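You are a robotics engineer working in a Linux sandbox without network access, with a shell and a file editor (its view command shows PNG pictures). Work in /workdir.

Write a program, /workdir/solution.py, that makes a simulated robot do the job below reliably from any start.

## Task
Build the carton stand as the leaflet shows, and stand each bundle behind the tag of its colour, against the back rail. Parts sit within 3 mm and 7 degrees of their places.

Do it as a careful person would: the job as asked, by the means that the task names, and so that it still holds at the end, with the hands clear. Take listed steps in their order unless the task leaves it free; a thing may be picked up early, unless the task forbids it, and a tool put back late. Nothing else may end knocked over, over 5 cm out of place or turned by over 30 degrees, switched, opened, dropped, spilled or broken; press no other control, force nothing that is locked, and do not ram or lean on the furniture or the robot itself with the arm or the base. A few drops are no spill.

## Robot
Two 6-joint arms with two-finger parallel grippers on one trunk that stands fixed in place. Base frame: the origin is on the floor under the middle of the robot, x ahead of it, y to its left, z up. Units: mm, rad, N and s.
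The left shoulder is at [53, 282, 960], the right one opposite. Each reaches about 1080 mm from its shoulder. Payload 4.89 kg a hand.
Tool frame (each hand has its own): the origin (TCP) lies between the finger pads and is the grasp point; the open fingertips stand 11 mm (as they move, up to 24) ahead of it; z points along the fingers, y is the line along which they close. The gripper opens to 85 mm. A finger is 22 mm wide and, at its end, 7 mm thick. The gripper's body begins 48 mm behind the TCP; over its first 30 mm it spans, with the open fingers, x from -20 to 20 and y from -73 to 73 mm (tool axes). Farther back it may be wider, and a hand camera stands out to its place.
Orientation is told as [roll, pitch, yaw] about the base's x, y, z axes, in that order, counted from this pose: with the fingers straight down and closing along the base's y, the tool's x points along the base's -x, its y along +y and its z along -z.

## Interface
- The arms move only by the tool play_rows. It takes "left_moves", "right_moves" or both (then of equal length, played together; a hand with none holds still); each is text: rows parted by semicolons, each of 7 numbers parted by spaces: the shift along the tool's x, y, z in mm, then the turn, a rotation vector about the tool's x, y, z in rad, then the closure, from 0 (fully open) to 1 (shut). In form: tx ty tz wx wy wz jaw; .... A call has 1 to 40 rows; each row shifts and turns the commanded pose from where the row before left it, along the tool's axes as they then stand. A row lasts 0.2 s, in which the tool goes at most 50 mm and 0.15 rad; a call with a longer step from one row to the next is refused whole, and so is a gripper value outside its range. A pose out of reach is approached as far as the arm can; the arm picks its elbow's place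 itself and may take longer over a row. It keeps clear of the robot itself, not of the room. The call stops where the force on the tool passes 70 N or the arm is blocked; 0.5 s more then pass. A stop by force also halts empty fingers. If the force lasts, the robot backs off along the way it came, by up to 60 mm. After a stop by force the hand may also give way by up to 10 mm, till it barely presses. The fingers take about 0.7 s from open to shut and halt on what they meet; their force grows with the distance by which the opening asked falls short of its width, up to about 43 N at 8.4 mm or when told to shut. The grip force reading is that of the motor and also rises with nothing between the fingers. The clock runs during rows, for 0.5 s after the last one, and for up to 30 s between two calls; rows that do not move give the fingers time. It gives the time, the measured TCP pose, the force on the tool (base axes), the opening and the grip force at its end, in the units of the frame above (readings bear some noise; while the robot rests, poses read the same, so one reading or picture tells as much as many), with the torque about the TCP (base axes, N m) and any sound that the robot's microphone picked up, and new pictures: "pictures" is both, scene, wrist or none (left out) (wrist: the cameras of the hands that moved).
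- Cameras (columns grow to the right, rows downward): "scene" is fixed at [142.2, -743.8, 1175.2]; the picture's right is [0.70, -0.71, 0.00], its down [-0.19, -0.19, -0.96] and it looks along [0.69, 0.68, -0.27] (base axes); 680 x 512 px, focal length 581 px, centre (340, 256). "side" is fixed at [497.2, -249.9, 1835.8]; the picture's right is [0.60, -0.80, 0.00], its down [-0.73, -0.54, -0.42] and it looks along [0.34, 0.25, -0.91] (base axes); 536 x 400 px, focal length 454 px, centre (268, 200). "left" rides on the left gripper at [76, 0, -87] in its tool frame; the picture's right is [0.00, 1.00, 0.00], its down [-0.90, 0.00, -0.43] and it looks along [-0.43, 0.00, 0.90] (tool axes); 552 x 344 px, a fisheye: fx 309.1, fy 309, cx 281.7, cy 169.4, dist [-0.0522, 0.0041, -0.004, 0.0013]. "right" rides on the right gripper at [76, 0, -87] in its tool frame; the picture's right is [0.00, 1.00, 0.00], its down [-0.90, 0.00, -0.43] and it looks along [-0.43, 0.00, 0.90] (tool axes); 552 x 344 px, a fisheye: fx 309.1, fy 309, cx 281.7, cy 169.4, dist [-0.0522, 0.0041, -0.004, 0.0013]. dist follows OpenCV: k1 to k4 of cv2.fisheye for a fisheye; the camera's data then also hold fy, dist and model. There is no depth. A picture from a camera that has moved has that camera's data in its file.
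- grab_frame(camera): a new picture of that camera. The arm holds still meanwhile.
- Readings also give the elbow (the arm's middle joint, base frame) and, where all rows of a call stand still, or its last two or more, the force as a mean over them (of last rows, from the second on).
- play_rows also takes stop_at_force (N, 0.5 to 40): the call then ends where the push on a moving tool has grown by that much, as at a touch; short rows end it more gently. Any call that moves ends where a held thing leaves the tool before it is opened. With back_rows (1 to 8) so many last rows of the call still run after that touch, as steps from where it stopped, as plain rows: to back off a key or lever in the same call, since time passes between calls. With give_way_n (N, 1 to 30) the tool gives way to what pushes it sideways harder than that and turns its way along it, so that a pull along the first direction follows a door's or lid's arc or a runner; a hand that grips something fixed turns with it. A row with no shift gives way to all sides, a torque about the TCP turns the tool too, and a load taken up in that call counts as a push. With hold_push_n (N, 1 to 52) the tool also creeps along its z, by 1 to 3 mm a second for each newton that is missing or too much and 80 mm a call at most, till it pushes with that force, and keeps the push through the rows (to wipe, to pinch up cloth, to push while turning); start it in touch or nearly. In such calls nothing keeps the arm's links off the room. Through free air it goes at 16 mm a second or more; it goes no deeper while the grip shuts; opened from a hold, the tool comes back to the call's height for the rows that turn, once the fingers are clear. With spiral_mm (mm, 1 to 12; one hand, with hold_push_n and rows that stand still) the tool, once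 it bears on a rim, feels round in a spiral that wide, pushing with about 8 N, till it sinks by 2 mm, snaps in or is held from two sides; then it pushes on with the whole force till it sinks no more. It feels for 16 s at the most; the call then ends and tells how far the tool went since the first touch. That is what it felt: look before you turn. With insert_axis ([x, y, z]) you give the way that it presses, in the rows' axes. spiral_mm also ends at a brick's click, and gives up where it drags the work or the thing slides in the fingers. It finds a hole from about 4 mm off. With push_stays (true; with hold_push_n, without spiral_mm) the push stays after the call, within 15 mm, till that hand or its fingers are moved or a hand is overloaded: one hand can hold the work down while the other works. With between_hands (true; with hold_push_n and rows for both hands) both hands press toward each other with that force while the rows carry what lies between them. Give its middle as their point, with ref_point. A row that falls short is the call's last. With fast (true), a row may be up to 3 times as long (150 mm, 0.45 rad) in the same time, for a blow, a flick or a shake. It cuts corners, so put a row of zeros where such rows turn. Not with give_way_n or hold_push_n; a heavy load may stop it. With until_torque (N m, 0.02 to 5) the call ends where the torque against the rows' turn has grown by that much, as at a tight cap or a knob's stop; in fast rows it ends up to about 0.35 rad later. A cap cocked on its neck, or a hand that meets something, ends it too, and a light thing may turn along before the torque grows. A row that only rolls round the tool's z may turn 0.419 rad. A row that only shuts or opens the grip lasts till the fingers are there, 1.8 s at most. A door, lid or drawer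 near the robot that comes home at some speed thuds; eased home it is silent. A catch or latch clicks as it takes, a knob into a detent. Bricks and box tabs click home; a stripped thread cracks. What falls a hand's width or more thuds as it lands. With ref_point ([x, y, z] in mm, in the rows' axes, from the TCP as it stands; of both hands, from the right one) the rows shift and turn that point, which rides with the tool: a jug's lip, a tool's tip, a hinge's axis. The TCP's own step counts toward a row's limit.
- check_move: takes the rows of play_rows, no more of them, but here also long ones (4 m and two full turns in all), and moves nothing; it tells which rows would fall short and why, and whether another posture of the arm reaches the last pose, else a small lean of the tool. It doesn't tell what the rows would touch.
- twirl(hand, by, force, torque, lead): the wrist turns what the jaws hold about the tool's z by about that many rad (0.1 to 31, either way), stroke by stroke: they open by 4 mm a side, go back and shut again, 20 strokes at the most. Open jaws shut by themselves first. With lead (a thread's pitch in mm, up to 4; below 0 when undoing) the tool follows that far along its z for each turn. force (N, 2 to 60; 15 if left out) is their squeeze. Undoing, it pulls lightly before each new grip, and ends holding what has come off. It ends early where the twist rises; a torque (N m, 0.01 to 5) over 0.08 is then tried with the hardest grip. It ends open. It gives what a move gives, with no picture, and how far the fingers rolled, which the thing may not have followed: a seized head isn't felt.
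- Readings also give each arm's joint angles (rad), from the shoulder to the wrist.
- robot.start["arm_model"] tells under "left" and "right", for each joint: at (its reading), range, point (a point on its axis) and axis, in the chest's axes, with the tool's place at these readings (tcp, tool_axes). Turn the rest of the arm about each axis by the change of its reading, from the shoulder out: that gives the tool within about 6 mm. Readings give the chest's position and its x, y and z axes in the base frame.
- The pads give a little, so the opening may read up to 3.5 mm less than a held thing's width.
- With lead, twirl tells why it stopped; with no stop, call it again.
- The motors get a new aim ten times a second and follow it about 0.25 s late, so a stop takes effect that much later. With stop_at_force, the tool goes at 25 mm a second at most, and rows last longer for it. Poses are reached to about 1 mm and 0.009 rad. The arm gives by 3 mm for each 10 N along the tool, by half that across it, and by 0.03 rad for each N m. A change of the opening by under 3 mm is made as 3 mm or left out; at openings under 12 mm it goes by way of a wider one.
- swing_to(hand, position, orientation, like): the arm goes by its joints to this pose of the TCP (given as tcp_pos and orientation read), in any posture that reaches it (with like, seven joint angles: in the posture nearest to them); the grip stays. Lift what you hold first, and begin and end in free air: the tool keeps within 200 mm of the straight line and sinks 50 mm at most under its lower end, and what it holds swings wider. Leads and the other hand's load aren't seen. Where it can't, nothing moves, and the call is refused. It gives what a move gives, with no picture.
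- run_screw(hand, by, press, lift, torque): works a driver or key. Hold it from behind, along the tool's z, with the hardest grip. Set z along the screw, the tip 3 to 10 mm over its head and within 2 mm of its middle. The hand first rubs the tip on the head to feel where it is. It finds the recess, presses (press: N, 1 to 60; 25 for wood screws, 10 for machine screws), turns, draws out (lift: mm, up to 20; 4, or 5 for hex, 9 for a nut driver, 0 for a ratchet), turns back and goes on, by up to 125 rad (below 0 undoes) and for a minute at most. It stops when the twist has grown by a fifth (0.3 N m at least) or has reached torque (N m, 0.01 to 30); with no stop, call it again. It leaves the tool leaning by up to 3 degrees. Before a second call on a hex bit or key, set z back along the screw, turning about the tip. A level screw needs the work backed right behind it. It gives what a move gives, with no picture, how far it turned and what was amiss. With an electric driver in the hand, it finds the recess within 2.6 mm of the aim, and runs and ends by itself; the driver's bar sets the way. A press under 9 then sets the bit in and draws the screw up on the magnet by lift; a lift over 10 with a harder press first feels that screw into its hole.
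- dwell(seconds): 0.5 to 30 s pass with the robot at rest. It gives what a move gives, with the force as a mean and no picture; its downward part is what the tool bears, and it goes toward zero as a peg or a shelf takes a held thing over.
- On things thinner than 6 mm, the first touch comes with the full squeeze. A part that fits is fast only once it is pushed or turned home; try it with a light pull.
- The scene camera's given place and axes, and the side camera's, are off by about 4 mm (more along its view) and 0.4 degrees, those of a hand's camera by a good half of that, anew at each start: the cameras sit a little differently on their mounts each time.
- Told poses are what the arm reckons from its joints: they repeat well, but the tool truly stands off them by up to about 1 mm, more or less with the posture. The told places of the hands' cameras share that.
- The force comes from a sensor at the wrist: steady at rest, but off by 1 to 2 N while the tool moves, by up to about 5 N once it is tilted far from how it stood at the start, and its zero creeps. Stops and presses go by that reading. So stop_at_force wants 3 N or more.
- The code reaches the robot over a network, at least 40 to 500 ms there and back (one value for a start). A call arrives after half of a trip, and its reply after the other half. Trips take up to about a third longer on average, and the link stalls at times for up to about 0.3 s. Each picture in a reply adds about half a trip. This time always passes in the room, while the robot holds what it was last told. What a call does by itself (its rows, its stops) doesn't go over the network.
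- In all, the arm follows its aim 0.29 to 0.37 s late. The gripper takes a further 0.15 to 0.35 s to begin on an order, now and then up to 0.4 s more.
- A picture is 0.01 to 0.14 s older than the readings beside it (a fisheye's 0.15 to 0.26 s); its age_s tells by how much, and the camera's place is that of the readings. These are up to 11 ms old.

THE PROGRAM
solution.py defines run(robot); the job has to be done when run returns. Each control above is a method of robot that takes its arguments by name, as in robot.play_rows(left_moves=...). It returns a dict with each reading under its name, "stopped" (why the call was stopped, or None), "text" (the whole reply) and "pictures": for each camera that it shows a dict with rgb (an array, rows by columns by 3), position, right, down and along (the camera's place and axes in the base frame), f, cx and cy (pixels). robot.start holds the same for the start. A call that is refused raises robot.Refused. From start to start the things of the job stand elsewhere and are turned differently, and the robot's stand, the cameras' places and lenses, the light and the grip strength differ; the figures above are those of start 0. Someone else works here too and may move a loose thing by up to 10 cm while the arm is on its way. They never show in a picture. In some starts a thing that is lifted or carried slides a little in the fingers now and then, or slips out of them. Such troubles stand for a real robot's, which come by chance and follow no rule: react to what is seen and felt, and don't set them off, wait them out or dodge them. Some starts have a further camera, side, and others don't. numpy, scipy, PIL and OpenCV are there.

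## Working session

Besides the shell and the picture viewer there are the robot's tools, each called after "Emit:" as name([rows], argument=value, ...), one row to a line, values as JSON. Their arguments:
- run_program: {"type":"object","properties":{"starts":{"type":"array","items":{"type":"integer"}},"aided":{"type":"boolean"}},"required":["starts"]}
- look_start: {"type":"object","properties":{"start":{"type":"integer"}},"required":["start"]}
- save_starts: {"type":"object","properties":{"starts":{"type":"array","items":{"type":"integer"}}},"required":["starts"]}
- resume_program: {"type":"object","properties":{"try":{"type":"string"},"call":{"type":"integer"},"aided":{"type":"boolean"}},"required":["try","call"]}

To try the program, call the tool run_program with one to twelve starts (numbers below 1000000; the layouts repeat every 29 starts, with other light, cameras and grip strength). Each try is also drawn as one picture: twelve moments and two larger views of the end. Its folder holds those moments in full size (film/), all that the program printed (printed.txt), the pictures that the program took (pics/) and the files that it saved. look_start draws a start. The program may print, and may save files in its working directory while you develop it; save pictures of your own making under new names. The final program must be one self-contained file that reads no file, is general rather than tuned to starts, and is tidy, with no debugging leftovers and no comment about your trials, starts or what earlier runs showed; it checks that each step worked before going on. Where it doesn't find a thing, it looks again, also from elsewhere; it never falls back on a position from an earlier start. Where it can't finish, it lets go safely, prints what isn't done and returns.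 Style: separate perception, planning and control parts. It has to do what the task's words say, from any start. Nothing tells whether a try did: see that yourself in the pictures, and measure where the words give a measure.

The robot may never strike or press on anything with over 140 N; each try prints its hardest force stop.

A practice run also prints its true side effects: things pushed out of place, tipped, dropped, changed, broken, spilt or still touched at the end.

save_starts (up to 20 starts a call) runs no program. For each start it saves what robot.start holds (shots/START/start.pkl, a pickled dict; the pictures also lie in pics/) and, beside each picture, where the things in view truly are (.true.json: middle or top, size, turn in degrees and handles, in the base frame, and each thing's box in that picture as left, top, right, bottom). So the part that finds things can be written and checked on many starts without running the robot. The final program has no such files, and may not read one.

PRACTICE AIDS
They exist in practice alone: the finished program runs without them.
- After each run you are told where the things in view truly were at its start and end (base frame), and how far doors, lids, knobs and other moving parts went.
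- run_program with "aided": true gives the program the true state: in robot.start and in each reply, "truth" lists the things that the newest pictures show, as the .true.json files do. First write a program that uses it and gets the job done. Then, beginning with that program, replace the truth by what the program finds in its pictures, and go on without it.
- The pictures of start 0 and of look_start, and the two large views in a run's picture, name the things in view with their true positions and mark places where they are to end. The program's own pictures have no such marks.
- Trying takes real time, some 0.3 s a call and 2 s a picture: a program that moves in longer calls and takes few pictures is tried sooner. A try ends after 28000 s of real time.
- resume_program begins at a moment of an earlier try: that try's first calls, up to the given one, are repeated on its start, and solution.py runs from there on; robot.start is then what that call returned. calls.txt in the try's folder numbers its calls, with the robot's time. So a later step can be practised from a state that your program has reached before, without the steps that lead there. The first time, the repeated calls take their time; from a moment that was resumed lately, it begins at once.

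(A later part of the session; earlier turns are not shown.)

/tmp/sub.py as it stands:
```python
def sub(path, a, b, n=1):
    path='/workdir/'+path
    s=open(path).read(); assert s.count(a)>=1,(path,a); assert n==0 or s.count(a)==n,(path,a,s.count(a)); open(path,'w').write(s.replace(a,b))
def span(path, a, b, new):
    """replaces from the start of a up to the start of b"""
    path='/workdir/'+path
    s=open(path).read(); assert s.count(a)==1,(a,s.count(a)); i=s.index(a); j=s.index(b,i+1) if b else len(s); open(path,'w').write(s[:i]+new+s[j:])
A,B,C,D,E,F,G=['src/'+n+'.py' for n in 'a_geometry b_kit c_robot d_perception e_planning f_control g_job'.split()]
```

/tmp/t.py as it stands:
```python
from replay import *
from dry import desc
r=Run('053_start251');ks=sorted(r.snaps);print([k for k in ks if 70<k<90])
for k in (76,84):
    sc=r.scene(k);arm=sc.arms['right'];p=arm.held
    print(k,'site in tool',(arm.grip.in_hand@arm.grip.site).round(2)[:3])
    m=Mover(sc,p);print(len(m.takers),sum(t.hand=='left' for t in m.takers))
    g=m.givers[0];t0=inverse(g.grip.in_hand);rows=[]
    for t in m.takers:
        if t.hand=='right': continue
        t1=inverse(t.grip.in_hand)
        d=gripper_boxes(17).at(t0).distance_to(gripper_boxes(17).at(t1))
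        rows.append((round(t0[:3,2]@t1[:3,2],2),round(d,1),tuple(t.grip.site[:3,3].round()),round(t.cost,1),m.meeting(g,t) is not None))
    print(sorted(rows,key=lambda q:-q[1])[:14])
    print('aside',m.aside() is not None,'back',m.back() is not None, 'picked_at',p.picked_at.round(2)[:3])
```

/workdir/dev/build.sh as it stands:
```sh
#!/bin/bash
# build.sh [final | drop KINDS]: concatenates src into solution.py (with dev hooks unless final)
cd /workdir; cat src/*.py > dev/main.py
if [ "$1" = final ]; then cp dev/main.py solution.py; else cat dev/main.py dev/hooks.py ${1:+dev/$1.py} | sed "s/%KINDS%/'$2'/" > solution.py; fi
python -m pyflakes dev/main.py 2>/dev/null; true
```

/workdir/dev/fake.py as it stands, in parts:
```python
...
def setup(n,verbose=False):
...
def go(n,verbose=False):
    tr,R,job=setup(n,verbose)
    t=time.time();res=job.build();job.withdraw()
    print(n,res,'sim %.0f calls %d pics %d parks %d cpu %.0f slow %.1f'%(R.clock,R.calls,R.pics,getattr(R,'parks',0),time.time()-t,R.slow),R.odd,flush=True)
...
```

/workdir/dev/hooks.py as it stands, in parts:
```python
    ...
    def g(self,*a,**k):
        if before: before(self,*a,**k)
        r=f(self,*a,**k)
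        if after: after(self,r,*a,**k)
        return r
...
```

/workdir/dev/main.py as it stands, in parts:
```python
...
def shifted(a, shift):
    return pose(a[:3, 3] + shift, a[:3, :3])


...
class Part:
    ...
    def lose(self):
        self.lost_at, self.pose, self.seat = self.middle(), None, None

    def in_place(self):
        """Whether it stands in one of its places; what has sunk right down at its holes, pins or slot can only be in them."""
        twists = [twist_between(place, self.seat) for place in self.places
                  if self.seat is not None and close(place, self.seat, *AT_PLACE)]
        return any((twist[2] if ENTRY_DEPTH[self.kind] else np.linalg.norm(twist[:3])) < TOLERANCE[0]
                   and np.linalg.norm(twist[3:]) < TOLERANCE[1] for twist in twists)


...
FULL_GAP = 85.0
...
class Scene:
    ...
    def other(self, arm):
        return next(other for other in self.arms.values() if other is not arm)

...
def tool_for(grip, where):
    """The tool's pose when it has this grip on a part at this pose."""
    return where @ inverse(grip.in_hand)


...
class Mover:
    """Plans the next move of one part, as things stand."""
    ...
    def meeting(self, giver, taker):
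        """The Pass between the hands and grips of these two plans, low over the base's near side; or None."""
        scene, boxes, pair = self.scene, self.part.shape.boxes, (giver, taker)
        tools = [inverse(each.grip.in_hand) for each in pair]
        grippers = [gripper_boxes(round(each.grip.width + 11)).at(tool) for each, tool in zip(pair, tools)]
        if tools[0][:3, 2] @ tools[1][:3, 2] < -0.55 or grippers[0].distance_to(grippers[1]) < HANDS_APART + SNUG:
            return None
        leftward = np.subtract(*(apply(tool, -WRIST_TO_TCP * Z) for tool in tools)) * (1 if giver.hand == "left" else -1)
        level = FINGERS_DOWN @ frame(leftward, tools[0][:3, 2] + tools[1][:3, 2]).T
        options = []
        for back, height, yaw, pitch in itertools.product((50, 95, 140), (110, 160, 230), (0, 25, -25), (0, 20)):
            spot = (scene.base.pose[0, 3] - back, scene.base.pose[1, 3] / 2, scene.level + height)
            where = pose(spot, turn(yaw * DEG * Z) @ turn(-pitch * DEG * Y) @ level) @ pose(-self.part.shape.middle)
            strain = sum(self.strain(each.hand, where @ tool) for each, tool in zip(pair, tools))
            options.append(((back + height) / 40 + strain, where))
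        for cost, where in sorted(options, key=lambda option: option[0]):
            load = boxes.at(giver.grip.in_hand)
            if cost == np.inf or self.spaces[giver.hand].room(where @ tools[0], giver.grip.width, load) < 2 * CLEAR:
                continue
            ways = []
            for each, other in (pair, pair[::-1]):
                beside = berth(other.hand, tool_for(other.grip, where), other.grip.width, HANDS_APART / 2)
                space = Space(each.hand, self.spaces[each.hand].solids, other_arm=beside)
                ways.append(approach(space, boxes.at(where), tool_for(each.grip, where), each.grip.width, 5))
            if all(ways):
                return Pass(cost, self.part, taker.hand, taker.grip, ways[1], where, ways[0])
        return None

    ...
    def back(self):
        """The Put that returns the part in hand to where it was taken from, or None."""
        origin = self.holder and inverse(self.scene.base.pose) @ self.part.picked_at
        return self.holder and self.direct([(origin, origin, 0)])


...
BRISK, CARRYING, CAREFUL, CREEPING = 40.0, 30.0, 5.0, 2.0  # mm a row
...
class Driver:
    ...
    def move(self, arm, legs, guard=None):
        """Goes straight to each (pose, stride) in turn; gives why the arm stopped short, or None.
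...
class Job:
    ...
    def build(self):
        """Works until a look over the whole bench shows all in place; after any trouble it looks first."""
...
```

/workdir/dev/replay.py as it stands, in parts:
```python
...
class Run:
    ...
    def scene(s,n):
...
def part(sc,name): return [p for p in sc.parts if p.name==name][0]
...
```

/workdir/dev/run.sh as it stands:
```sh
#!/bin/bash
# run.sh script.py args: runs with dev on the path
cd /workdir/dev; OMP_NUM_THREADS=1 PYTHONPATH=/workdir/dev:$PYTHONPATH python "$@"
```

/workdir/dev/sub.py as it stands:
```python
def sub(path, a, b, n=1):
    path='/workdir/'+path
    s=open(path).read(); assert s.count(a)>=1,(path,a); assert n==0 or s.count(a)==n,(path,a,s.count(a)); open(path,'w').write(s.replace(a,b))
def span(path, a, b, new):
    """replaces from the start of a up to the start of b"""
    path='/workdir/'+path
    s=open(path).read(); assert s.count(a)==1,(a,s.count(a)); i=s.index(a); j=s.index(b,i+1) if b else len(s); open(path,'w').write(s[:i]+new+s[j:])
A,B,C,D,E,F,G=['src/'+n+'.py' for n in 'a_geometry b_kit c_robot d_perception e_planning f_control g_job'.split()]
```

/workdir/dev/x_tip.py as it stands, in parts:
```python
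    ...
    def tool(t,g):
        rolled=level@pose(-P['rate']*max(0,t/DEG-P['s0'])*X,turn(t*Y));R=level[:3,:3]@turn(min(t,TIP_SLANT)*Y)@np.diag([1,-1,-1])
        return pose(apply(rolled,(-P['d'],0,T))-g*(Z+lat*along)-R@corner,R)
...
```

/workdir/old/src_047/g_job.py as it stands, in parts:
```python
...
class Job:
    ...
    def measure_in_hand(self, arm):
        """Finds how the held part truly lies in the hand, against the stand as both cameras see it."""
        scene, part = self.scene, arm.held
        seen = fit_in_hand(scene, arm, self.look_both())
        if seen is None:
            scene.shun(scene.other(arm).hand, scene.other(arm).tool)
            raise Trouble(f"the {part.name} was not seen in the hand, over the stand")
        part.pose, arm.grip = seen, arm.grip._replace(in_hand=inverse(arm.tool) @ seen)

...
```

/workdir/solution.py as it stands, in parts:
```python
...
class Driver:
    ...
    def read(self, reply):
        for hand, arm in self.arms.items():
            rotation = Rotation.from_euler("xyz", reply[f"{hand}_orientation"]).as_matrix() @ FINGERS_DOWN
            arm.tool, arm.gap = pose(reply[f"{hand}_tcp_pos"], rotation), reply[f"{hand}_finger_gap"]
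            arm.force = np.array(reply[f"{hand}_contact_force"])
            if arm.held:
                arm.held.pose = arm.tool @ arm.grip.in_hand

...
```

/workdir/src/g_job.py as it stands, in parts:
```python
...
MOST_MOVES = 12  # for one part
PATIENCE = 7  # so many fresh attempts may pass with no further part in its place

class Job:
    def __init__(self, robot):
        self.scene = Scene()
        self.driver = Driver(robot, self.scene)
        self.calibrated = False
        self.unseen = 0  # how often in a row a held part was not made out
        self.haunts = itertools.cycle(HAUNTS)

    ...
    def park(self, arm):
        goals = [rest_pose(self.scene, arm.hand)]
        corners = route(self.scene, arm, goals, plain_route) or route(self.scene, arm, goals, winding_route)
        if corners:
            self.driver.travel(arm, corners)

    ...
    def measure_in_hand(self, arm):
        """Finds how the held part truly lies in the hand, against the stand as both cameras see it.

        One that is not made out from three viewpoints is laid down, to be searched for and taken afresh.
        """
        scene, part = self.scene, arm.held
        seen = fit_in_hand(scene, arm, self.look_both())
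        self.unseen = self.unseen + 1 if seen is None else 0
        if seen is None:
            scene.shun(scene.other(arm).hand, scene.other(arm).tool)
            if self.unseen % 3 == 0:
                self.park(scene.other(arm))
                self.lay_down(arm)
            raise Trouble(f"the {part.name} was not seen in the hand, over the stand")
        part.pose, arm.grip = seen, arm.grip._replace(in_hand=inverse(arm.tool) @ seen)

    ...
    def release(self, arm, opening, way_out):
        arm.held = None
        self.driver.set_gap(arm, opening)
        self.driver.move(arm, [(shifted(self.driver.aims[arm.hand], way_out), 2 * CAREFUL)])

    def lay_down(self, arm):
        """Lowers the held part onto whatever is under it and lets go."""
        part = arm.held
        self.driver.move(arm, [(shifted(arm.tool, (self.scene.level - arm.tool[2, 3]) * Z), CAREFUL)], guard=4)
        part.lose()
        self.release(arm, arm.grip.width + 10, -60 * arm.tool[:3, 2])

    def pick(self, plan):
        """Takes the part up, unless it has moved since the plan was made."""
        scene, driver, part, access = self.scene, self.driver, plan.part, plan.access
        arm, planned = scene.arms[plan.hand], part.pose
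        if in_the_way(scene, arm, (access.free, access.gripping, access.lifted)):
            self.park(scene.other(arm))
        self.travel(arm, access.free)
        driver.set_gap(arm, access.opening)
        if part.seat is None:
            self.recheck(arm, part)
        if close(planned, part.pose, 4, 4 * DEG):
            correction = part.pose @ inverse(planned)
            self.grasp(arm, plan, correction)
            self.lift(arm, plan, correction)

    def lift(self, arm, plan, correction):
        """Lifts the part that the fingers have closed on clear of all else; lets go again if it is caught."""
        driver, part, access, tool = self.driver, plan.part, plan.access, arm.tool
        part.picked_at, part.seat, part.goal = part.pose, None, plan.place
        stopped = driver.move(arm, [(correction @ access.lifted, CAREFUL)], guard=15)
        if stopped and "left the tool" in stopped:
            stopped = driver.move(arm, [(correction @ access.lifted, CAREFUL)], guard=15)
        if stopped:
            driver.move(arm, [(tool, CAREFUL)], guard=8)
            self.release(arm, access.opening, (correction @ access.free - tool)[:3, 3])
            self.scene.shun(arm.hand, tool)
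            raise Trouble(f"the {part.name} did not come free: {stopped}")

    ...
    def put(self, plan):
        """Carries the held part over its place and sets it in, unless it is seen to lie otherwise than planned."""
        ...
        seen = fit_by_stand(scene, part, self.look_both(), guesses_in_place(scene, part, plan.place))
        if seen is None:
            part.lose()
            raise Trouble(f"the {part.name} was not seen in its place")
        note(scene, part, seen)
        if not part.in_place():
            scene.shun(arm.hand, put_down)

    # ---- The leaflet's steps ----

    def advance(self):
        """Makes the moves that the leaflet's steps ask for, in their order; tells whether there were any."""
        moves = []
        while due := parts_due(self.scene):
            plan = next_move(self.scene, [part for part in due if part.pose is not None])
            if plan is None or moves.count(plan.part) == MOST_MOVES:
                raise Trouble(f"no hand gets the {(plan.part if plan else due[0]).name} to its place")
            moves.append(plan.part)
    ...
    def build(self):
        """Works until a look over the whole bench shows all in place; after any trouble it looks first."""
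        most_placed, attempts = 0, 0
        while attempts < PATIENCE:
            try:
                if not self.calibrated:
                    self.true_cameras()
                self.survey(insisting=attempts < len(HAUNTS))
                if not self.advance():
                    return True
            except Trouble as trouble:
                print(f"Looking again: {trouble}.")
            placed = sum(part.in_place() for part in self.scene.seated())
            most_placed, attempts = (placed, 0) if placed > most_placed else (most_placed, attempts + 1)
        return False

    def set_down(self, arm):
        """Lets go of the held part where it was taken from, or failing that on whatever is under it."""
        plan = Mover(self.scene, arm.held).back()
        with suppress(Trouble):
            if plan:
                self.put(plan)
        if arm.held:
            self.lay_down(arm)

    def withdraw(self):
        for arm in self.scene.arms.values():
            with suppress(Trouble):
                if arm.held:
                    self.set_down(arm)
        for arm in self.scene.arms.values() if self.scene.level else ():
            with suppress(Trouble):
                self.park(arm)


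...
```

```bash
cd /workdir/dev; cat > /tmp/p.py <<'EOF'
from sub import *
sub(E,'''            for each, other in (pair, pair[::-1]):
''','''            for each, other, least in ((giver, taker, 0), (taker, giver, 5)):
''')
sub(E,"tool_for(each.grip, where), each.grip.width, 5))","tool_for(each.grip, where), each.grip.width, least))")
sub(G,'''        self.unseen = 0  # how often in a row a held part was not made out
''','''        self.setbacks = 0  # since a part was last taken up
''')
sub(G,'''        """Finds how the held part truly lies in the hand, against the stand as both cameras see it.

        One that is not made out from three viewpoints is laid down, to be searched for and taken afresh.
        """
''','''        """Finds how the held part truly lies in the hand, against the stand as both cameras see it."""
''')
sub(G,'''        self.unseen = self.unseen + 1 if seen is None else 0
''','')
sub(G,'''            if self.unseen % 3 == 0:
                self.park(scene.other(arm))
                self.lay_down(arm)
''','')
span(G,'    def lay_down(self, arm):','    def pick(self, plan):','')
sub(G,'''        part.picked_at, part.seat, part.goal = part.pose, None, plan.place
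''','''        part.picked_at, part.seat, part.goal, self.setbacks = part.pose, None, plan.place, 0
''')
sub(G,'''PATIENCE = 7  #''','''MOST_SETBACKS = 3  # with one part in hand; then it is let go, to be taken afresh
PATIENCE = 7  #''')
sub(G,'''                print(f"Looking again: {trouble}.")
''','''                print(f"Looking again: {trouble}.")
                self.setbacks += 1
            if self.setbacks >= MOST_SETBACKS:
                self.free_hands()
''')
span(G,'    def set_down(self, arm):','        for arm in self.scene.arms.values() if self.scene.level','''    def withdraw(self):
        self.free_hands()
''')
sub(G,'''    # ---- The leaflet's steps ----
''','''    def lay_down(self, arm):
        """Lowers the held part onto whatever is under it and lets go."""
        self.park(self.scene.other(arm))
        self.driver.move(arm, [(shifted(arm.tool, (self.scene.level - arm.tool[2, 3]) * Z), CAREFUL)], guard=4)
        arm.held.lose()
        self.release(arm, arm.grip.width + 10, -60 * arm.tool[:3, 2])

    def free_hands(self):
        """Returns a held part to where it was taken from, or failing that lays it down."""
        for arm in self.scene.arms.values():
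            with suppress(Trouble):
                if arm.held and (plan := Mover(self.scene, arm.held).back()):
                    self.put(plan)
            with suppress(Trouble):
                if arm.held:
                    self.lay_down(arm)

    # ---- The leaflet's steps ----
''')
EOF
./run.sh /tmp/p.py && ./build.sh drop none; ./run.sh /tmp/t.py 2>&1 | sed 's/np.float64//g' | tail -5 | cut -c1-500; sed -n '/# ---- The leaflet.s steps/,$p' ../src/g_job.py; cat fake.py
```

```text
80 40
[((-0.28), 25.0, ((15.0), (0.0), (83.0)), (2.6), True), ((-0.36), 25.0, ((15.0), (0.0), (83.0)), (2.6), True), ((-0.36), 25.0, ((15.0), (0.0), (83.0)), (2.6), True), ((-0.23), 25.0, ((15.0), (0.0), (83.0)), (2.9), True), ((-0.31), 25.0, ((15.0), (0.0), (83.0)), (2.9), True), ((-0.34), 25.0, ((15.0), (0.0), (83.0)), (3.1), True), ((-0.18), 25.0, ((15.0), (0.0), (83.0)), (3.3), True), ((-0.34), 25.0, ((15.0), (0.0), (83.0)), (3.3), True), ((-0.36), 25.0, ((15.0), (0.0), (83.0)), (3.3), True), ((-0
aside False back False picked_at [[  -1.      0.      0.    850.79]
 [   0.      0.42   -0.91 -116.99]
 [  -0.     -0.91   -0.42  797.4 ]]
    # ---- The leaflet's steps ----

    def advance(self):
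        """Makes the moves that the leaflet's steps ask for, in their order; tells whether there were any."""
        moves = []
        while due := parts_due(self.scene):
            plan = next_move(self.scene, [part for part in due if part.pose is not None])
            if plan is None or moves.count(plan.part) == MOST_MOVES:
                raise Trouble(f"no hand gets the {(plan.part if plan else due[0]).name} to its place")
            moves.append(plan.part)
            {Pick: self.pick, Tip: self.tip_up, Pass: self.hand_over, Put: self.put}[type(plan)](plan)
        return bool(moves)

    def build(self):
        """Works until a look over the whole bench shows all in place; after any trouble it looks first."""
        most_placed, attempts = 0, 0
        while attempts < PATIENCE:
            try:
                if not self.calibrated:
                    self.true_cameras()
                self.survey(insisting=attempts < len(HAUNTS))
                if not self.advance():
                    return True
            except Trouble as trouble:
                print(f"Looking again: {trouble}.")
                self.setbacks += 1
            if self.setbacks >= MOST_SETBACKS:
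                self.free_hands()
            placed = sum(part.in_place() for part in self.scene.seated())
            most_placed, attempts = (placed, 0) if placed > most_placed else (most_placed, attempts + 1)
        return False

    def withdraw(self):
        self.free_hands()
        for arm in self.scene.arms.values() if self.scene.level else ():
            with suppress(Trouble):
                self.park(arm)


def run(robot):
    job = Job(robot)
    done = job.build()
    job.withdraw()
    undone = [part.name for part in job.scene.parts[1:] if not part.in_place()]
    if done:
        print("The stand is built, and each bundle stands behind its tag against the back rail.")
    else:
        print(f"Not done: {', '.join(undone) or 'the last look over the stand'}.")
"""kinematic dry run: perception replaced by truth"""
import sys;sys.path.insert(0,'/workdir/dev')
from dry import *
class Fake:
    Refused=ZeroDivisionError
    def __init__(s,n):
        s.start=pickle.load(open(f'/workdir/shots/{n}/start.pkl','rb'));s.clock=0;s.calls=0;s.pics=0
        s.T={h:pose(s.start[h+'_tcp_pos'],FINGERS_DOWN) for h in HANDS};s.gap={h:85. for h in HANDS};s.width={h:0 for h in HANDS};s.jaw={h:0 for h in HANDS}
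    def play_rows(s,left_moves=None,right_moves=None,**k):
        h='left' if left_moves else 'right';rows=[np.array(r.split(),float) for r in (left_moves or right_moves).split(';')]
        assert len(rows)<=40
        for r in rows:
            assert np.linalg.norm(r[:3])<=50 and np.linalg.norm(r[3:6])<=.15,r
            s.T[h]=s.T[h]@pose(r[:3],turn(r[3:6]));s.clock+=max(.2,np.linalg.norm(r[:3])/25 if k else 0)
            if posture(h,s.T[h]).stretch>816: print('  !! stretch',posture(h,s.T[h]).stretch)
        if r[6]!=s.jaw[h]: s.gap[h]=max(85*(1-r[6]),s.width[h] if 85*(1-r[6])<s.width[h] else 0);s.clock+=.7
        s.jaw[h]=r[6];s.clock+=.8;s.calls+=1
        o=dict(stopped=None,text='',clock=s.clock)
        for h in HANDS: o.update({h+'_tcp_pos':s.T[h][:3,3],h+'_orientation':Rotation.from_matrix(s.T[h][:3,:3]@FINGERS_DOWN).as_euler('xyz'),h+'_finger_gap':s.gap[h],h+'_contact_force':[0,0,0],h+'_grip_force':0})
        return o
    def grab_frame(s,camera):
        s.pics+=1;c=s.T[camera]@CAMERA_ON_TOOL
        return dict(pictures={camera:dict(s.start['pictures'][camera],position=c[:3,3],down=c[:3,1],along=c[:3,2])})
_next=main.next_move;_wr=main.winding_route
def setup(n,verbose=False):
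    tr=scene_of(n);R=Fake(n)
    def lb(sc,*a): sc.level=758;sc.set_base(tr.base.pose);return True
    def loc(sc,parts,*a):
        for p in parts:
            q=[q for q in tr.parts if q.name==p.name][0];note(sc,p,q.pose)
    main.locate_base=lb;main.locate=loc;main.calibrate=lambda *a:True;main.track=lambda *a:True;main.track_stand=lambda *a:True
    main.fit_by_stand=lambda sc,p,v,g:next(iter(g))[0].guess
    job=Job(R);R.odd=[];R.slow=0
    def nx(sc,due):
        t=time.time();pl=_next(sc,due);R.slow=max(R.slow,time.time()-t)
        if pl: R.width[pl.hand]=pl.grip.width
        if pl is None or type(pl) is Pass or type(pl) is Put and pl.drop_off is not pl.place: R.odd.append(desc(sc,pl)[:24]+desc(sc,pl)[-8:])
        if verbose: print('%4.0f'%R.clock,desc(job.scene,pl),'%.1fs'%(time.time()-t))
        return pl
    main.next_move=nx
    wr=main.winding_route
    def w2(*a): R.odd.append("wind%d"%len(a[-1].centres));return _wr(*a)
    main.winding_route=w2
    pk=job.park
    def park(a):
        r=pk(a);R.parks=getattr(R,'parks',0)+1
        if verbose: print('   park',a.hand,r)
        return r
    job.park=park
    return tr,R,job
def go(n,verbose=False):
    tr,R,job=setup(n,verbose)
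    t=time.time();res=job.build();job.withdraw()
    print(n,res,'sim %.0f calls %d pics %d parks %d cpu %.0f slow %.1f'%(R.clock,R.calls,R.pics,getattr(R,'parks',0),time.time()-t,R.slow),R.odd,flush=True)
if __name__=='__main__':
    for n in sys.argv[1:]: go(int(n),len(sys.argv)==2)
```

```bash
cd /workdir/dev; cat > /tmp/p.py <<'EOF'
from sub import *
sub(G,'''f"no hand gets the {(plan.part if plan else due[0]).name} to its place"''','''f"no way was found to get the {(plan.part if plan else due[0]).name} to its place"''')
EOF
./run.sh /tmp/p.py && ./build.sh drop none; cat > inject.py <<'EOF'
"""inject.py LAYOUT MISSES: dry run in which the first part of each kind is not seen in the hand so many times"""
from fake import *
n,m=int(sys.argv[1]),int(sys.argv[2]);tr,R,job=setup(n);left={};_f=main.fit_in_hand
def f(sc,arm,v):
    k=arm.held.kind;left[k]=left.get(k,m)-1
    return None if left[k]>=0 else _f(sc,arm,v)
main.fit_in_hand=f
for nm in ('lay_down','put'):
    def w(g,nm=nm):
        def h(a):
            if nm=='lay_down' or job.setbacks>=3: print('  ',nm,a.held.name if nm=='lay_down' else a.part.name,'setbacks',job.setbacks)
            return g(a)
        return h
    setattr(job,nm,w(getattr(job,nm)))
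print(n,m,job.build());job.withdraw();print([p.name for p in job.scene.parts[1:] if not p.in_place()])
EOF
(./run.sh inject.py 4 3 > /tmp/i1.txt 2>&1) & (./run.sh inject.py 9 4 > /tmp/i2.txt 2>&1); wait; uniq -c /tmp/i1.txt | cut -c1-150; uniq -c /tmp/i2.txt | cut -c1-150
```

```text
      3 Looking again: the hoop 5 was not seen in the hand, over the stand.
      1    put hoop 5 setbacks 3
      3 Looking again: the back rail was not seen in the hand, over the stand.
      1    put back rail setbacks 3
      3 Looking again: the green tag was not seen in the hand, over the stand.
      1    put green tag setbacks 3
      3 Looking again: the orange bundle was not seen in the hand, over the stand.
      1    put orange bundle setbacks 3
      1 4 3 True
      1 []
      3 Looking again: the hoop 5 was not seen in the hand, over the stand.
      1    put hoop 5 setbacks 3
      1    lay_down hoop 5 setbacks 3
      3 Looking again: the back rail was not seen in the hand, over the stand.
      1    put back rail setbacks 3
      1    lay_down back rail setbacks 3
      3 Looking again: the green tag was not seen in the hand, over the stand.
      1    put green tag setbacks 3
      1    lay_down green tag setbacks 3
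      3 Looking again: the orange bundle was not seen in the hand, over the stand.
      1    put orange bundle setbacks 3
      1    lay_down orange bundle setbacks 3
      1 9 4 True
      1 []
```

```bash
cd /workdir/dev; rm -rf ../old/src_054; cp -r ../src ../old/src_054; ./build.sh drop none; ./run.sh mkresume.py 053_start251 65
```

```text
(no output)
```

Emit:
resume_program(try="053_start251", call=65)

```text
start 251: the program ran to its end; ended at 933 s after 308 calls; force stops 0; side effects: none; picture: runs/054_start251/film.png
truly, at the start (base frame, mm): stand base middle [835.0, -20.0, 778.0], turned -90.0 degrees; wire hoop middle [855.0, 340.0, 805.0], turned -90.0 degrees; wire hoop middle [855.0, 295.0, 805.0], turned -90.0 degrees; wire hoop middle [855.0, 250.0, 805.0], turned -90.0 degrees; wire hoop middle [855.0, 205.0, 805.0], turned -90.0 degrees; wire hoop middle [855.0, 160.0, 805.0], turned -90.0 degrees; back rail middle [670.0, -20.0, 772.0], turned -90.0 degrees; green size tag middle [725.0, 217.0, 787.0], turned -90.0 degrees; green-banded bundle middle [825.0, -261.0, 808.0], turned -90.0 degrees; blue size tag middle [725.0, 345.0, 787.0], turned -90.0 degrees; blue-banded bundle middle [818.0, -412.0, 813.0], turned -68.0 degrees; orange size tag middle [725.0, 153.0, 787.0], turned -90.0 degrees; orange-banded bundle middle [825.0, -195.0, 819.0], turned -90.0 degrees; red size tag middle [725.0, 281.0, 787.0], turned -90.0 degrees; red-banded bundle middle [825.0, -327.0, 826.0], turned -90.0 degrees; tag holder middle [725.0, 249.0, 767.0], turned -90.0 degrees
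truly, at the end (base frame, mm): stand base middle [835.0, -20.0, 778.0], turned -90.0 degrees; wire hoop middle [861.0, 85.0, 803.0], turned -90.0 degrees; wire hoop middle [861.0, 33.0, 803.0], turned -90.0 degrees; wire hoop middle [861.0, -22.0, 803.0], turned -90.0 degrees; wire hoop middle [860.0, -124.0, 803.0], turned -90.0 degrees; wire hoop middle [861.0, -72.0, 803.0], turned 90.0 degrees; back rail middle [948.0, -20.0, 794.0], turned -90.0 degrees; green size tag middle [729.0, 57.0, 785.0], turned -90.0 degrees; green-banded bundle middle [876.0, 58.0, 830.0], turned -90.0 degrees; blue size tag middle [729.0, 5.0, 785.0], turned -90.0 degrees; blue-banded bundle middle [866.0, 5.0, 835.0], turned -90.0 degrees; orange size tag middle [729.0, -46.0, 785.0], turned -90.0 degrees; orange-banded bundle middle [856.0, -47.0, 841.0], turned -90.0 degrees; red size tag middle [729.0, -98.0, 785.0], turned -90.0 degrees; red-banded bundle middle [846.0, -98.0, 848.0], turned -90.0 degrees; tag holder middle [725.0, 249.0, 767.0], turned -90.0 degrees
truly, parts that move: flat sock carton first long base flap turns from 90 (shut) to 0 (open) degrees: 0 at the start, 0 to 0 on the way, 0 at the end
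[ 22] FOUND hoop 4 [ 851. -156.  779.] up [ 0.01  0.91 -0.42]
[ 28] PASS hoop 4        left  cost  7.9 site [ 0.  0. 83.] w 6 tilt 59 roll   15 str 744 room 9.2 open 24 at [812.  28. 893.] cpu 1.1
Looking again: the green bundle is not where it was thought to be.
The stand is built, and each bundle stands behind its tag against the back rail.
[308] END cpu 69 clock 932
```

```bash
cd /workdir/dev; grep -E "PICK|PUT|NONE|TIP|PASS|TROUBLE" ../runs/054_start251/log.txt | grep -E "bundle|NONE" | cut -c1-150; (./run.sh fake.py $(seq 0 14) > /tmp/f1.txt 2>&1) & (./run.sh fake.py $(seq 15 28) > /tmp/f2.txt 2>&1); wait; cat /tmp/f1.txt /tmp/f2.txt | cut -c1-170
```

```text
[199   656s] PICK blue bundle   right cost  3.2 site [ 0.  0. 97.] w34 tilt 10 roll  -32 str 620 room 9.0 open 52 at [ 816. -413.  868.] cpu 0.3
[205   675s] PUT  blue bundle   right cost  1.8 site [ 0.  0. 97.] w34 tilt 10 roll   20 str 778 room 9.0 open 52 lean 0 cpu 0.0
[217   707s] PICK orange bundle right cost 16.9 site [-76.   0.  48.] w34 tilt 56 roll   23 str 439 room 2.2 open 41 at [ 740. -228.  816.] cpu 3.3
[223   727s] PUT  orange bundle right cost  5.0 site [-76.   0.  48.] w34 tilt 50 roll   16 str 565 room 3.9 open 45 lean 0 cpu 0.0
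[234   750s] PICK red bundle    right cost  8.3 site [  0.   0. 123.] w34 tilt  0 roll   -3 str 682 room 9.0 open 52 at [ 825. -328.  894.] cpu 3.1
[240   773s] PUT  red bundle    right cost  6.9 site [  0.   0. 123.] w34 tilt  0 roll   13 str 764 room 1.7 open 39 lean 0 cpu 0.1
[250   794s] PICK green bundle  right cost  8.8 site [26.  0. 87.] w34 tilt 21 roll   -4 str 593 room 9.0 open 52 at [ 796. -294.  859.] cpu 0.6
[253   800s] TROUBLE the green bundle is not where it was thought to be
[275   845s] PICK green bundle  right cost  7.9 site [-26.   0.  87.] w34 tilt 10 roll    2 str 613 room 9.0 open 52 at [ 797. -262.  858.] cpu 0.7
[282   870s] PUT  green bundle  right cost  5.5 site [-26.   0.  87.] w34 tilt 10 roll   24 str 790 room 2.4 open 39 lean 0 cpu 0.0
0 True sim 621 calls 199 pics 93 parks 9 cpu 29 slow 4.1 ['PUT  back rail     right lean 14']
1 True sim 611 calls 196 pics 93 parks 10 cpu 31 slow 5.4 []
2 True sim 613 calls 197 pics 93 parks 10 cpu 29 slow 3.3 []
3 True sim 614 calls 196 pics 93 parks 11 cpu 29 slow 3.4 []
4 True sim 626 calls 200 pics 93 parks 11 cpu 28 slow 4.1 ['PUT  back rail     right lean 12']
5 True sim 615 calls 197 pics 93 parks 11 cpu 27 slow 2.7 []
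6 True sim 614 calls 196 pics 93 parks 11 cpu 27 slow 4.1 []
7 True sim 584 calls 195 pics 93 parks 8 cpu 23 slow 2.2 []
8 True sim 611 calls 197 pics 93 parks 8 cpu 23 slow 3.7 ['PUT  back rail     right lean 10']
9 True sim 652 calls 198 pics 93 parks 11 cpu 31 slow 4.7 ['wind0']
10 True sim 587 calls 194 pics 93 parks 8 cpu 22 slow 2.0 []
11 True sim 618 calls 198 pics 93 parks 9 cpu 25 slow 3.7 ['PUT  back rail     right9 lean 8']
12 True sim 625 calls 198 pics 93 parks 9 cpu 24 slow 2.5 []
13 True sim 671 calls 202 pics 93 parks 14 cpu 31 slow 3.1 ['PUT  red tag       right4 lean 8', 'wind1']
14 True sim 587 calls 194 pics 93 parks 8 cpu 22 slow 1.7 []
15 True sim 591 calls 194 pics 93 parks 8 cpu 27 slow 2.1 []
16 True sim 640 calls 200 pics 93 parks 11 cpu 28 slow 3.4 []
17 True sim 567 calls 190 pics 93 parks 5 cpu 26 slow 4.6 ['PUT  back rail     left  lean 10']
18 True sim 625 calls 197 pics 93 parks 9 cpu 26 slow 3.4 []
19 True sim 586 calls 194 pics 93 parks 8 cpu 26 slow 1.8 []
20 True sim 635 calls 201 pics 93 parks 12 cpu 27 slow 4.2 []
21 True sim 613 calls 197 pics 93 parks 10 cpu 28 slow 4.8 []
22 True sim 631 calls 198 pics 93 parks 9 cpu 22 slow 3.5 ['PUT  back rail     right lean 12']
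23 True sim 564 calls 190 pics 93 parks 5 cpu 22 slow 4.0 ['PUT  back rail     left  lean 10']
24 True sim 572 calls 193 pics 93 parks 7 cpu 21 slow 1.4 []
25 True sim 614 calls 196 pics 93 parks 11 cpu 26 slow 4.1 []
26 True sim 609 calls 195 pics 93 parks 9 cpu 21 slow 1.7 []
27 True sim 567 calls 190 pics 93 parks 5 cpu 23 slow 3.8 ['PUT  back rail     left  lean 10']
28 True sim 586 calls 193 pics 93 parks 7 cpu 24 slow 3.9 ['PUT  back rail     right lean 12']
```

```bash
cd /workdir/dev; ./build.sh final; cd ..; python -c "import ast;ast.parse(open('solution.py').read())"; wc -l solution.py; grep -n -i -E "open\(|pickle|truth|\.json|_log|debug|start [0-9]|trial|todo|print\(|import " solution.py | cut -c1-150; awk 'length>135' solution.py | wc -l; python - <<'EOF'
import ast,re
src=open('/workdir/solution.py').read();t=ast.parse(src)
names=[n.name for n in ast.walk(t) if isinstance(n,(ast.FunctionDef,ast.ClassDef))]+[x.id for n in t.body if isinstance(n,ast.Assign) for tg in n.targets for x in ast.walk(tg) if isinstance(x,ast.Name)]
print('unused:',[n for n in set(names) if len(re.findall(r'\b'+n+r'\b',src))<2])
print('attr force uses:',len(re.findall(r'\.force\b',src)))
EOF
cp solution.py old/solution_055_final.py
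```

```text
2284 solution.py
11:import itertools
12:from collections import namedtuple
13:from contextlib import suppress
14:from functools import cached_property, lru_cache
16:import cv2
17:import numpy as np
18:from scipy.ndimage import distance_transform_edt
19:from scipy.spatial.transform import Rotation
778:def likeliest(views, trials, others):
779:    """Makes each trial, (items, reaches), till one fits well; a later one counts only if it is clearly better."""
781:    for items, reaches in trials:
1051:    trials = [(stand_items(scene, base.pose, leeway), reaches) for leeway, reaches in ((STILL, NEAR), (RESTING, FAR))]
1052:    result = likeliest(clearest(views, base.shape, base.pose, Boxes()), trials, round_stand(scene))[0]
1064:    trials = ((stand_items(scene, base.pose, STILL if reaches is NEAR else RESTING, part) + [item], reaches)
1066:    stand, *_, result = likeliest(views, trials, round_stand(scene, part))
1081:    trials = [([Item(part.shape, where, SLIDING, pivot)], FAR) for where in poses]
1084:        trials.append(([Item(part.shape, rolled, SLIDING + 3 * ROLLING, pivot)], FAR))
1085:    yield Item(part.shape, likeliest(views, trials, scene.solids(without=[part]))[0].pose, SLIDING, pivot), MIDDLING
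2261:                print(f"Looking again: {trouble}.")
2282:        print("The stand is built, and each bundle stands behind its tag against the back rail.")
2284:        print(f"Not done: {', '.join(undone) or 'the last look over the stand'}.")
1
unused: ['run']
attr force uses: 2
```

```bash
cd /workdir; ls; diff solution.py old/solution_055_final.py && echo same; wc -l solution.py; grep -n "\.force\b" solution.py; awk 'length>135{print FILENAME": "FNR": "length}' solution.py
```

```text
dev
old
pics
runs
shots
solution.py
src
start0
same
2284 solution.py
430:        self.hand, self.tool, self.gap, self.force = hand, None, FULL_GAP, np.zeros(3)
1832:            arm.force = np.array(reply[f"{hand}_contact_force"])
solution.py: 931: 136
```

```bash
cd /workdir; sed -n 426,434p solution.py; echo ...; sed -n 1822,1840p solution.py; echo ...; sed -n 928,934p solution.py; grep -n "force" dev/hooks.py dev/*.py | grep -n "arm.force\|\.force" ; cat dev/build.sh; cat dev/sub.py
```

```text
class Arm:
    """Where an arm stands, what it holds and how its camera truly sits on it."""

    def __init__(self, hand):
        self.hand, self.tool, self.gap, self.force = hand, None, FULL_GAP, np.zeros(3)
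        self.held, self.grip = None, None
        self.lens, self.camera_fix = None, np.eye(4)

    def boxes(self, with_camera=True):
...
    def __init__(self, robot, scene):
        self.robot, self.scene, self.arms = robot, scene, scene.arms
        self.read(robot.start)
        self.aims = {hand: arm.tool for hand, arm in self.arms.items()}  # the poses that the arms were last told
        self.jaws = {hand: float(np.clip(1 - arm.gap / FULL_GAP, 0, 1)) for hand, arm in self.arms.items()}

    def read(self, reply):
        for hand, arm in self.arms.items():
            rotation = Rotation.from_euler("xyz", reply[f"{hand}_orientation"]).as_matrix() @ FINGERS_DOWN
            arm.tool, arm.gap = pose(reply[f"{hand}_tcp_pos"], rotation), reply[f"{hand}_finger_gap"]
            arm.force = np.array(reply[f"{hand}_contact_force"])
            if arm.held:
                arm.held.pose = arm.tool @ arm.grip.in_hand

    def look(self, arm):
        picture = self.robot.grab_frame(camera=arm.hand)["pictures"][arm.hand]
        view = View(picture, arm, self.scene)
        arm.lens = view.lens
        return view
...

    draws = 80000
    rotations = Rotation.from_quat(chance.normal(size=(draws, 4))).as_matrix()
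    middles = corner + cell * chance.choice(np.argwhere(tinted), draws) - np.einsum("nij,nj->ni", rotations, chance.choice(core, draws))
    worth = scores(middles, rotations, 8)
    for blur, keep in ((8, 1200), (7, 800), (6, 500), (5, 300), (4, 200), (3, 150), (2.5, 100), (2, 60), (2, 60)):
        best = np.argsort(-worth)[:keep].repeat(30)
1:dev/hooks.py:21:    _log('   play',arm.hand,len(poses),o or '','at',arm.tool[:3,3],'err',np.r_[e[:3],e[3:]/DEG],'F',arm.force,'gap',arm.gap,r[arm.hand+'_grip_force'],(r['stopped'] or '')[:130],extra or '',loud=bool(not o and (r['stopped'] or np.linalg.norm(e[:3])>6)))
3:dev/hooks.py:21:    _log('   play',arm.hand,len(poses),o or '','at',arm.tool[:3,3],'err',np.r_[e[:3],e[3:]/DEG],'F',arm.force,'gap',arm.gap,r[arm.hand+'_grip_force'],(r['stopped'] or '')[:130],extra or '',loud=bool(not o and (r['stopped'] or np.linalg.norm(e[:3])>6)))
5:dev/main.py:430:        self.hand, self.tool, self.gap, self.force = hand, None, FULL_GAP, np.zeros(3)
6:dev/main.py:1832:            arm.force = np.array(reply[f"{hand}_contact_force"])
10:dev/x_tip.py:18:    driver.move(arm,[(shifted(t0,-4*down),CAREFUL)]);F0=arm.force
11:dev/x_tip.py:24:        print('%2.0f g %.1f lat %.2f'%(t/DEG,give(t),lat),'oh',c[[0,2]].round(1),'err',(level[:3,:3].T@(arm.tool-ps[-1])[:3,3]).round(1),'F',(level[:3,:3].T@(arm.force-F0)).round(1),*_tr(r,part))
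13:dev/x_tip.py:27:        f=(arm.force-F0)@along
15:dev/x_tip2.py:6:    driver.move(arm,[(shifted(plan.touch,-6*down),CAREFUL)]);F0=arm.force
17:dev/x_tip2.py:11:        print(arm.tool[:3,3],'err',(arm.tool-t)[:3,3],'F',arm.force-F0,*_tr(r,part))
#!/bin/bash
# build.sh [final | drop KINDS]: concatenates src into solution.py (with dev hooks unless final)
cd /workdir; cat src/*.py > dev/main.py
if [ "$1" = final ]; then cp dev/main.py solution.py; else cat dev/main.py dev/hooks.py ${1:+dev/$1.py} | sed "s/%KINDS%/'$2'/" > solution.py; fi
python -m pyflakes dev/main.py 2>/dev/null; true
def sub(path, a, b, n=1):
    path='/workdir/'+path
    s=open(path).read(); assert s.count(a)>=1,(path,a); assert n==0 or s.count(a)==n,(path,a,s.count(a)); open(path,'w').write(s.replace(a,b))
def span(path, a, b, new):
    """replaces from the start of a up to the start of b"""
    path='/workdir/'+path
    s=open(path).read(); assert s.count(a)==1,(a,s.count(a)); i=s.index(a); j=s.index(b,i+1) if b else len(s); open(path,'w').write(s[:i]+new+s[j:])
A,B,C,D,E,F,G=['src/'+n+'.py' for n in 'a_geometry b_kit c_robot d_perception e_planning f_control g_job'.split()]
```

```bash
cd /workdir; cat > /tmp/p.py <<'E'
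from sub import *
sub(C,"self.hand, self.tool, self.gap, self.force = hand, None, FULL_GAP, np.zeros(3)","self.hand, self.tool, self.gap = hand, None, FULL_GAP")
sub(F,"""            arm.force = np.array(reply[f"{hand}_contact_force"])\n""","")
sub(D,"""    middles = corner + cell * chance.choice(np.argwhere(tinted), draws) - np.einsum("nij,nj->ni", rotations, chance.choice(core, draws))
""","""    middles = corner + cell * chance.choice(np.argwhere(tinted), draws)
    middles = middles - np.einsum("nij,nj->ni", rotations, chance.choice(core, draws))
""")
sub('dev/hooks.py',"'F',arm.force,","'F',np.array(r[arm.hand+'_contact_force']),")
E
cd dev; ./run.sh /tmp/p.py; cd ..; grep -n "force" src/*.py | grep -v "stop_at_force" | head -20; cat dev/run.sh; cd dev; ./build.sh drop none; (time ./run.sh fake.py 0 3) 2>&1 | tail -20
```

```text
src/f_control.py:77:        With a guard, in N, it stops at a touch of that force.
#!/bin/bash
# run.sh script.py args: runs with dev on the path
cd /workdir/dev; OMP_NUM_THREADS=1 PYTHONPATH=/workdir/dev:$PYTHONPATH python "$@"
0 True sim 621 calls 199 pics 93 parks 9 cpu 26 slow 3.6 ['PUT  back rail     right lean 14']
3 True sim 614 calls 196 pics 93 parks 11 cpu 26 slow 2.9 []

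real	0m52.531s
user	0m52.272s
sys	0m0.147s
```

```bash
cd /workdir/dev; ./build.sh final; cd ..; cp solution.py old/solution_055_final.py; rm -rf old/src_055; cp -r src old/src_055; python -m pyflakes solution.py; python -c "import ast;ast.parse(open('solution.py').read())"; grep -n "open(\|truth\|pickle\|imwrite\|np.save\|np.load" solution.py
```

```text
python3.13: No module named pyflakes
```

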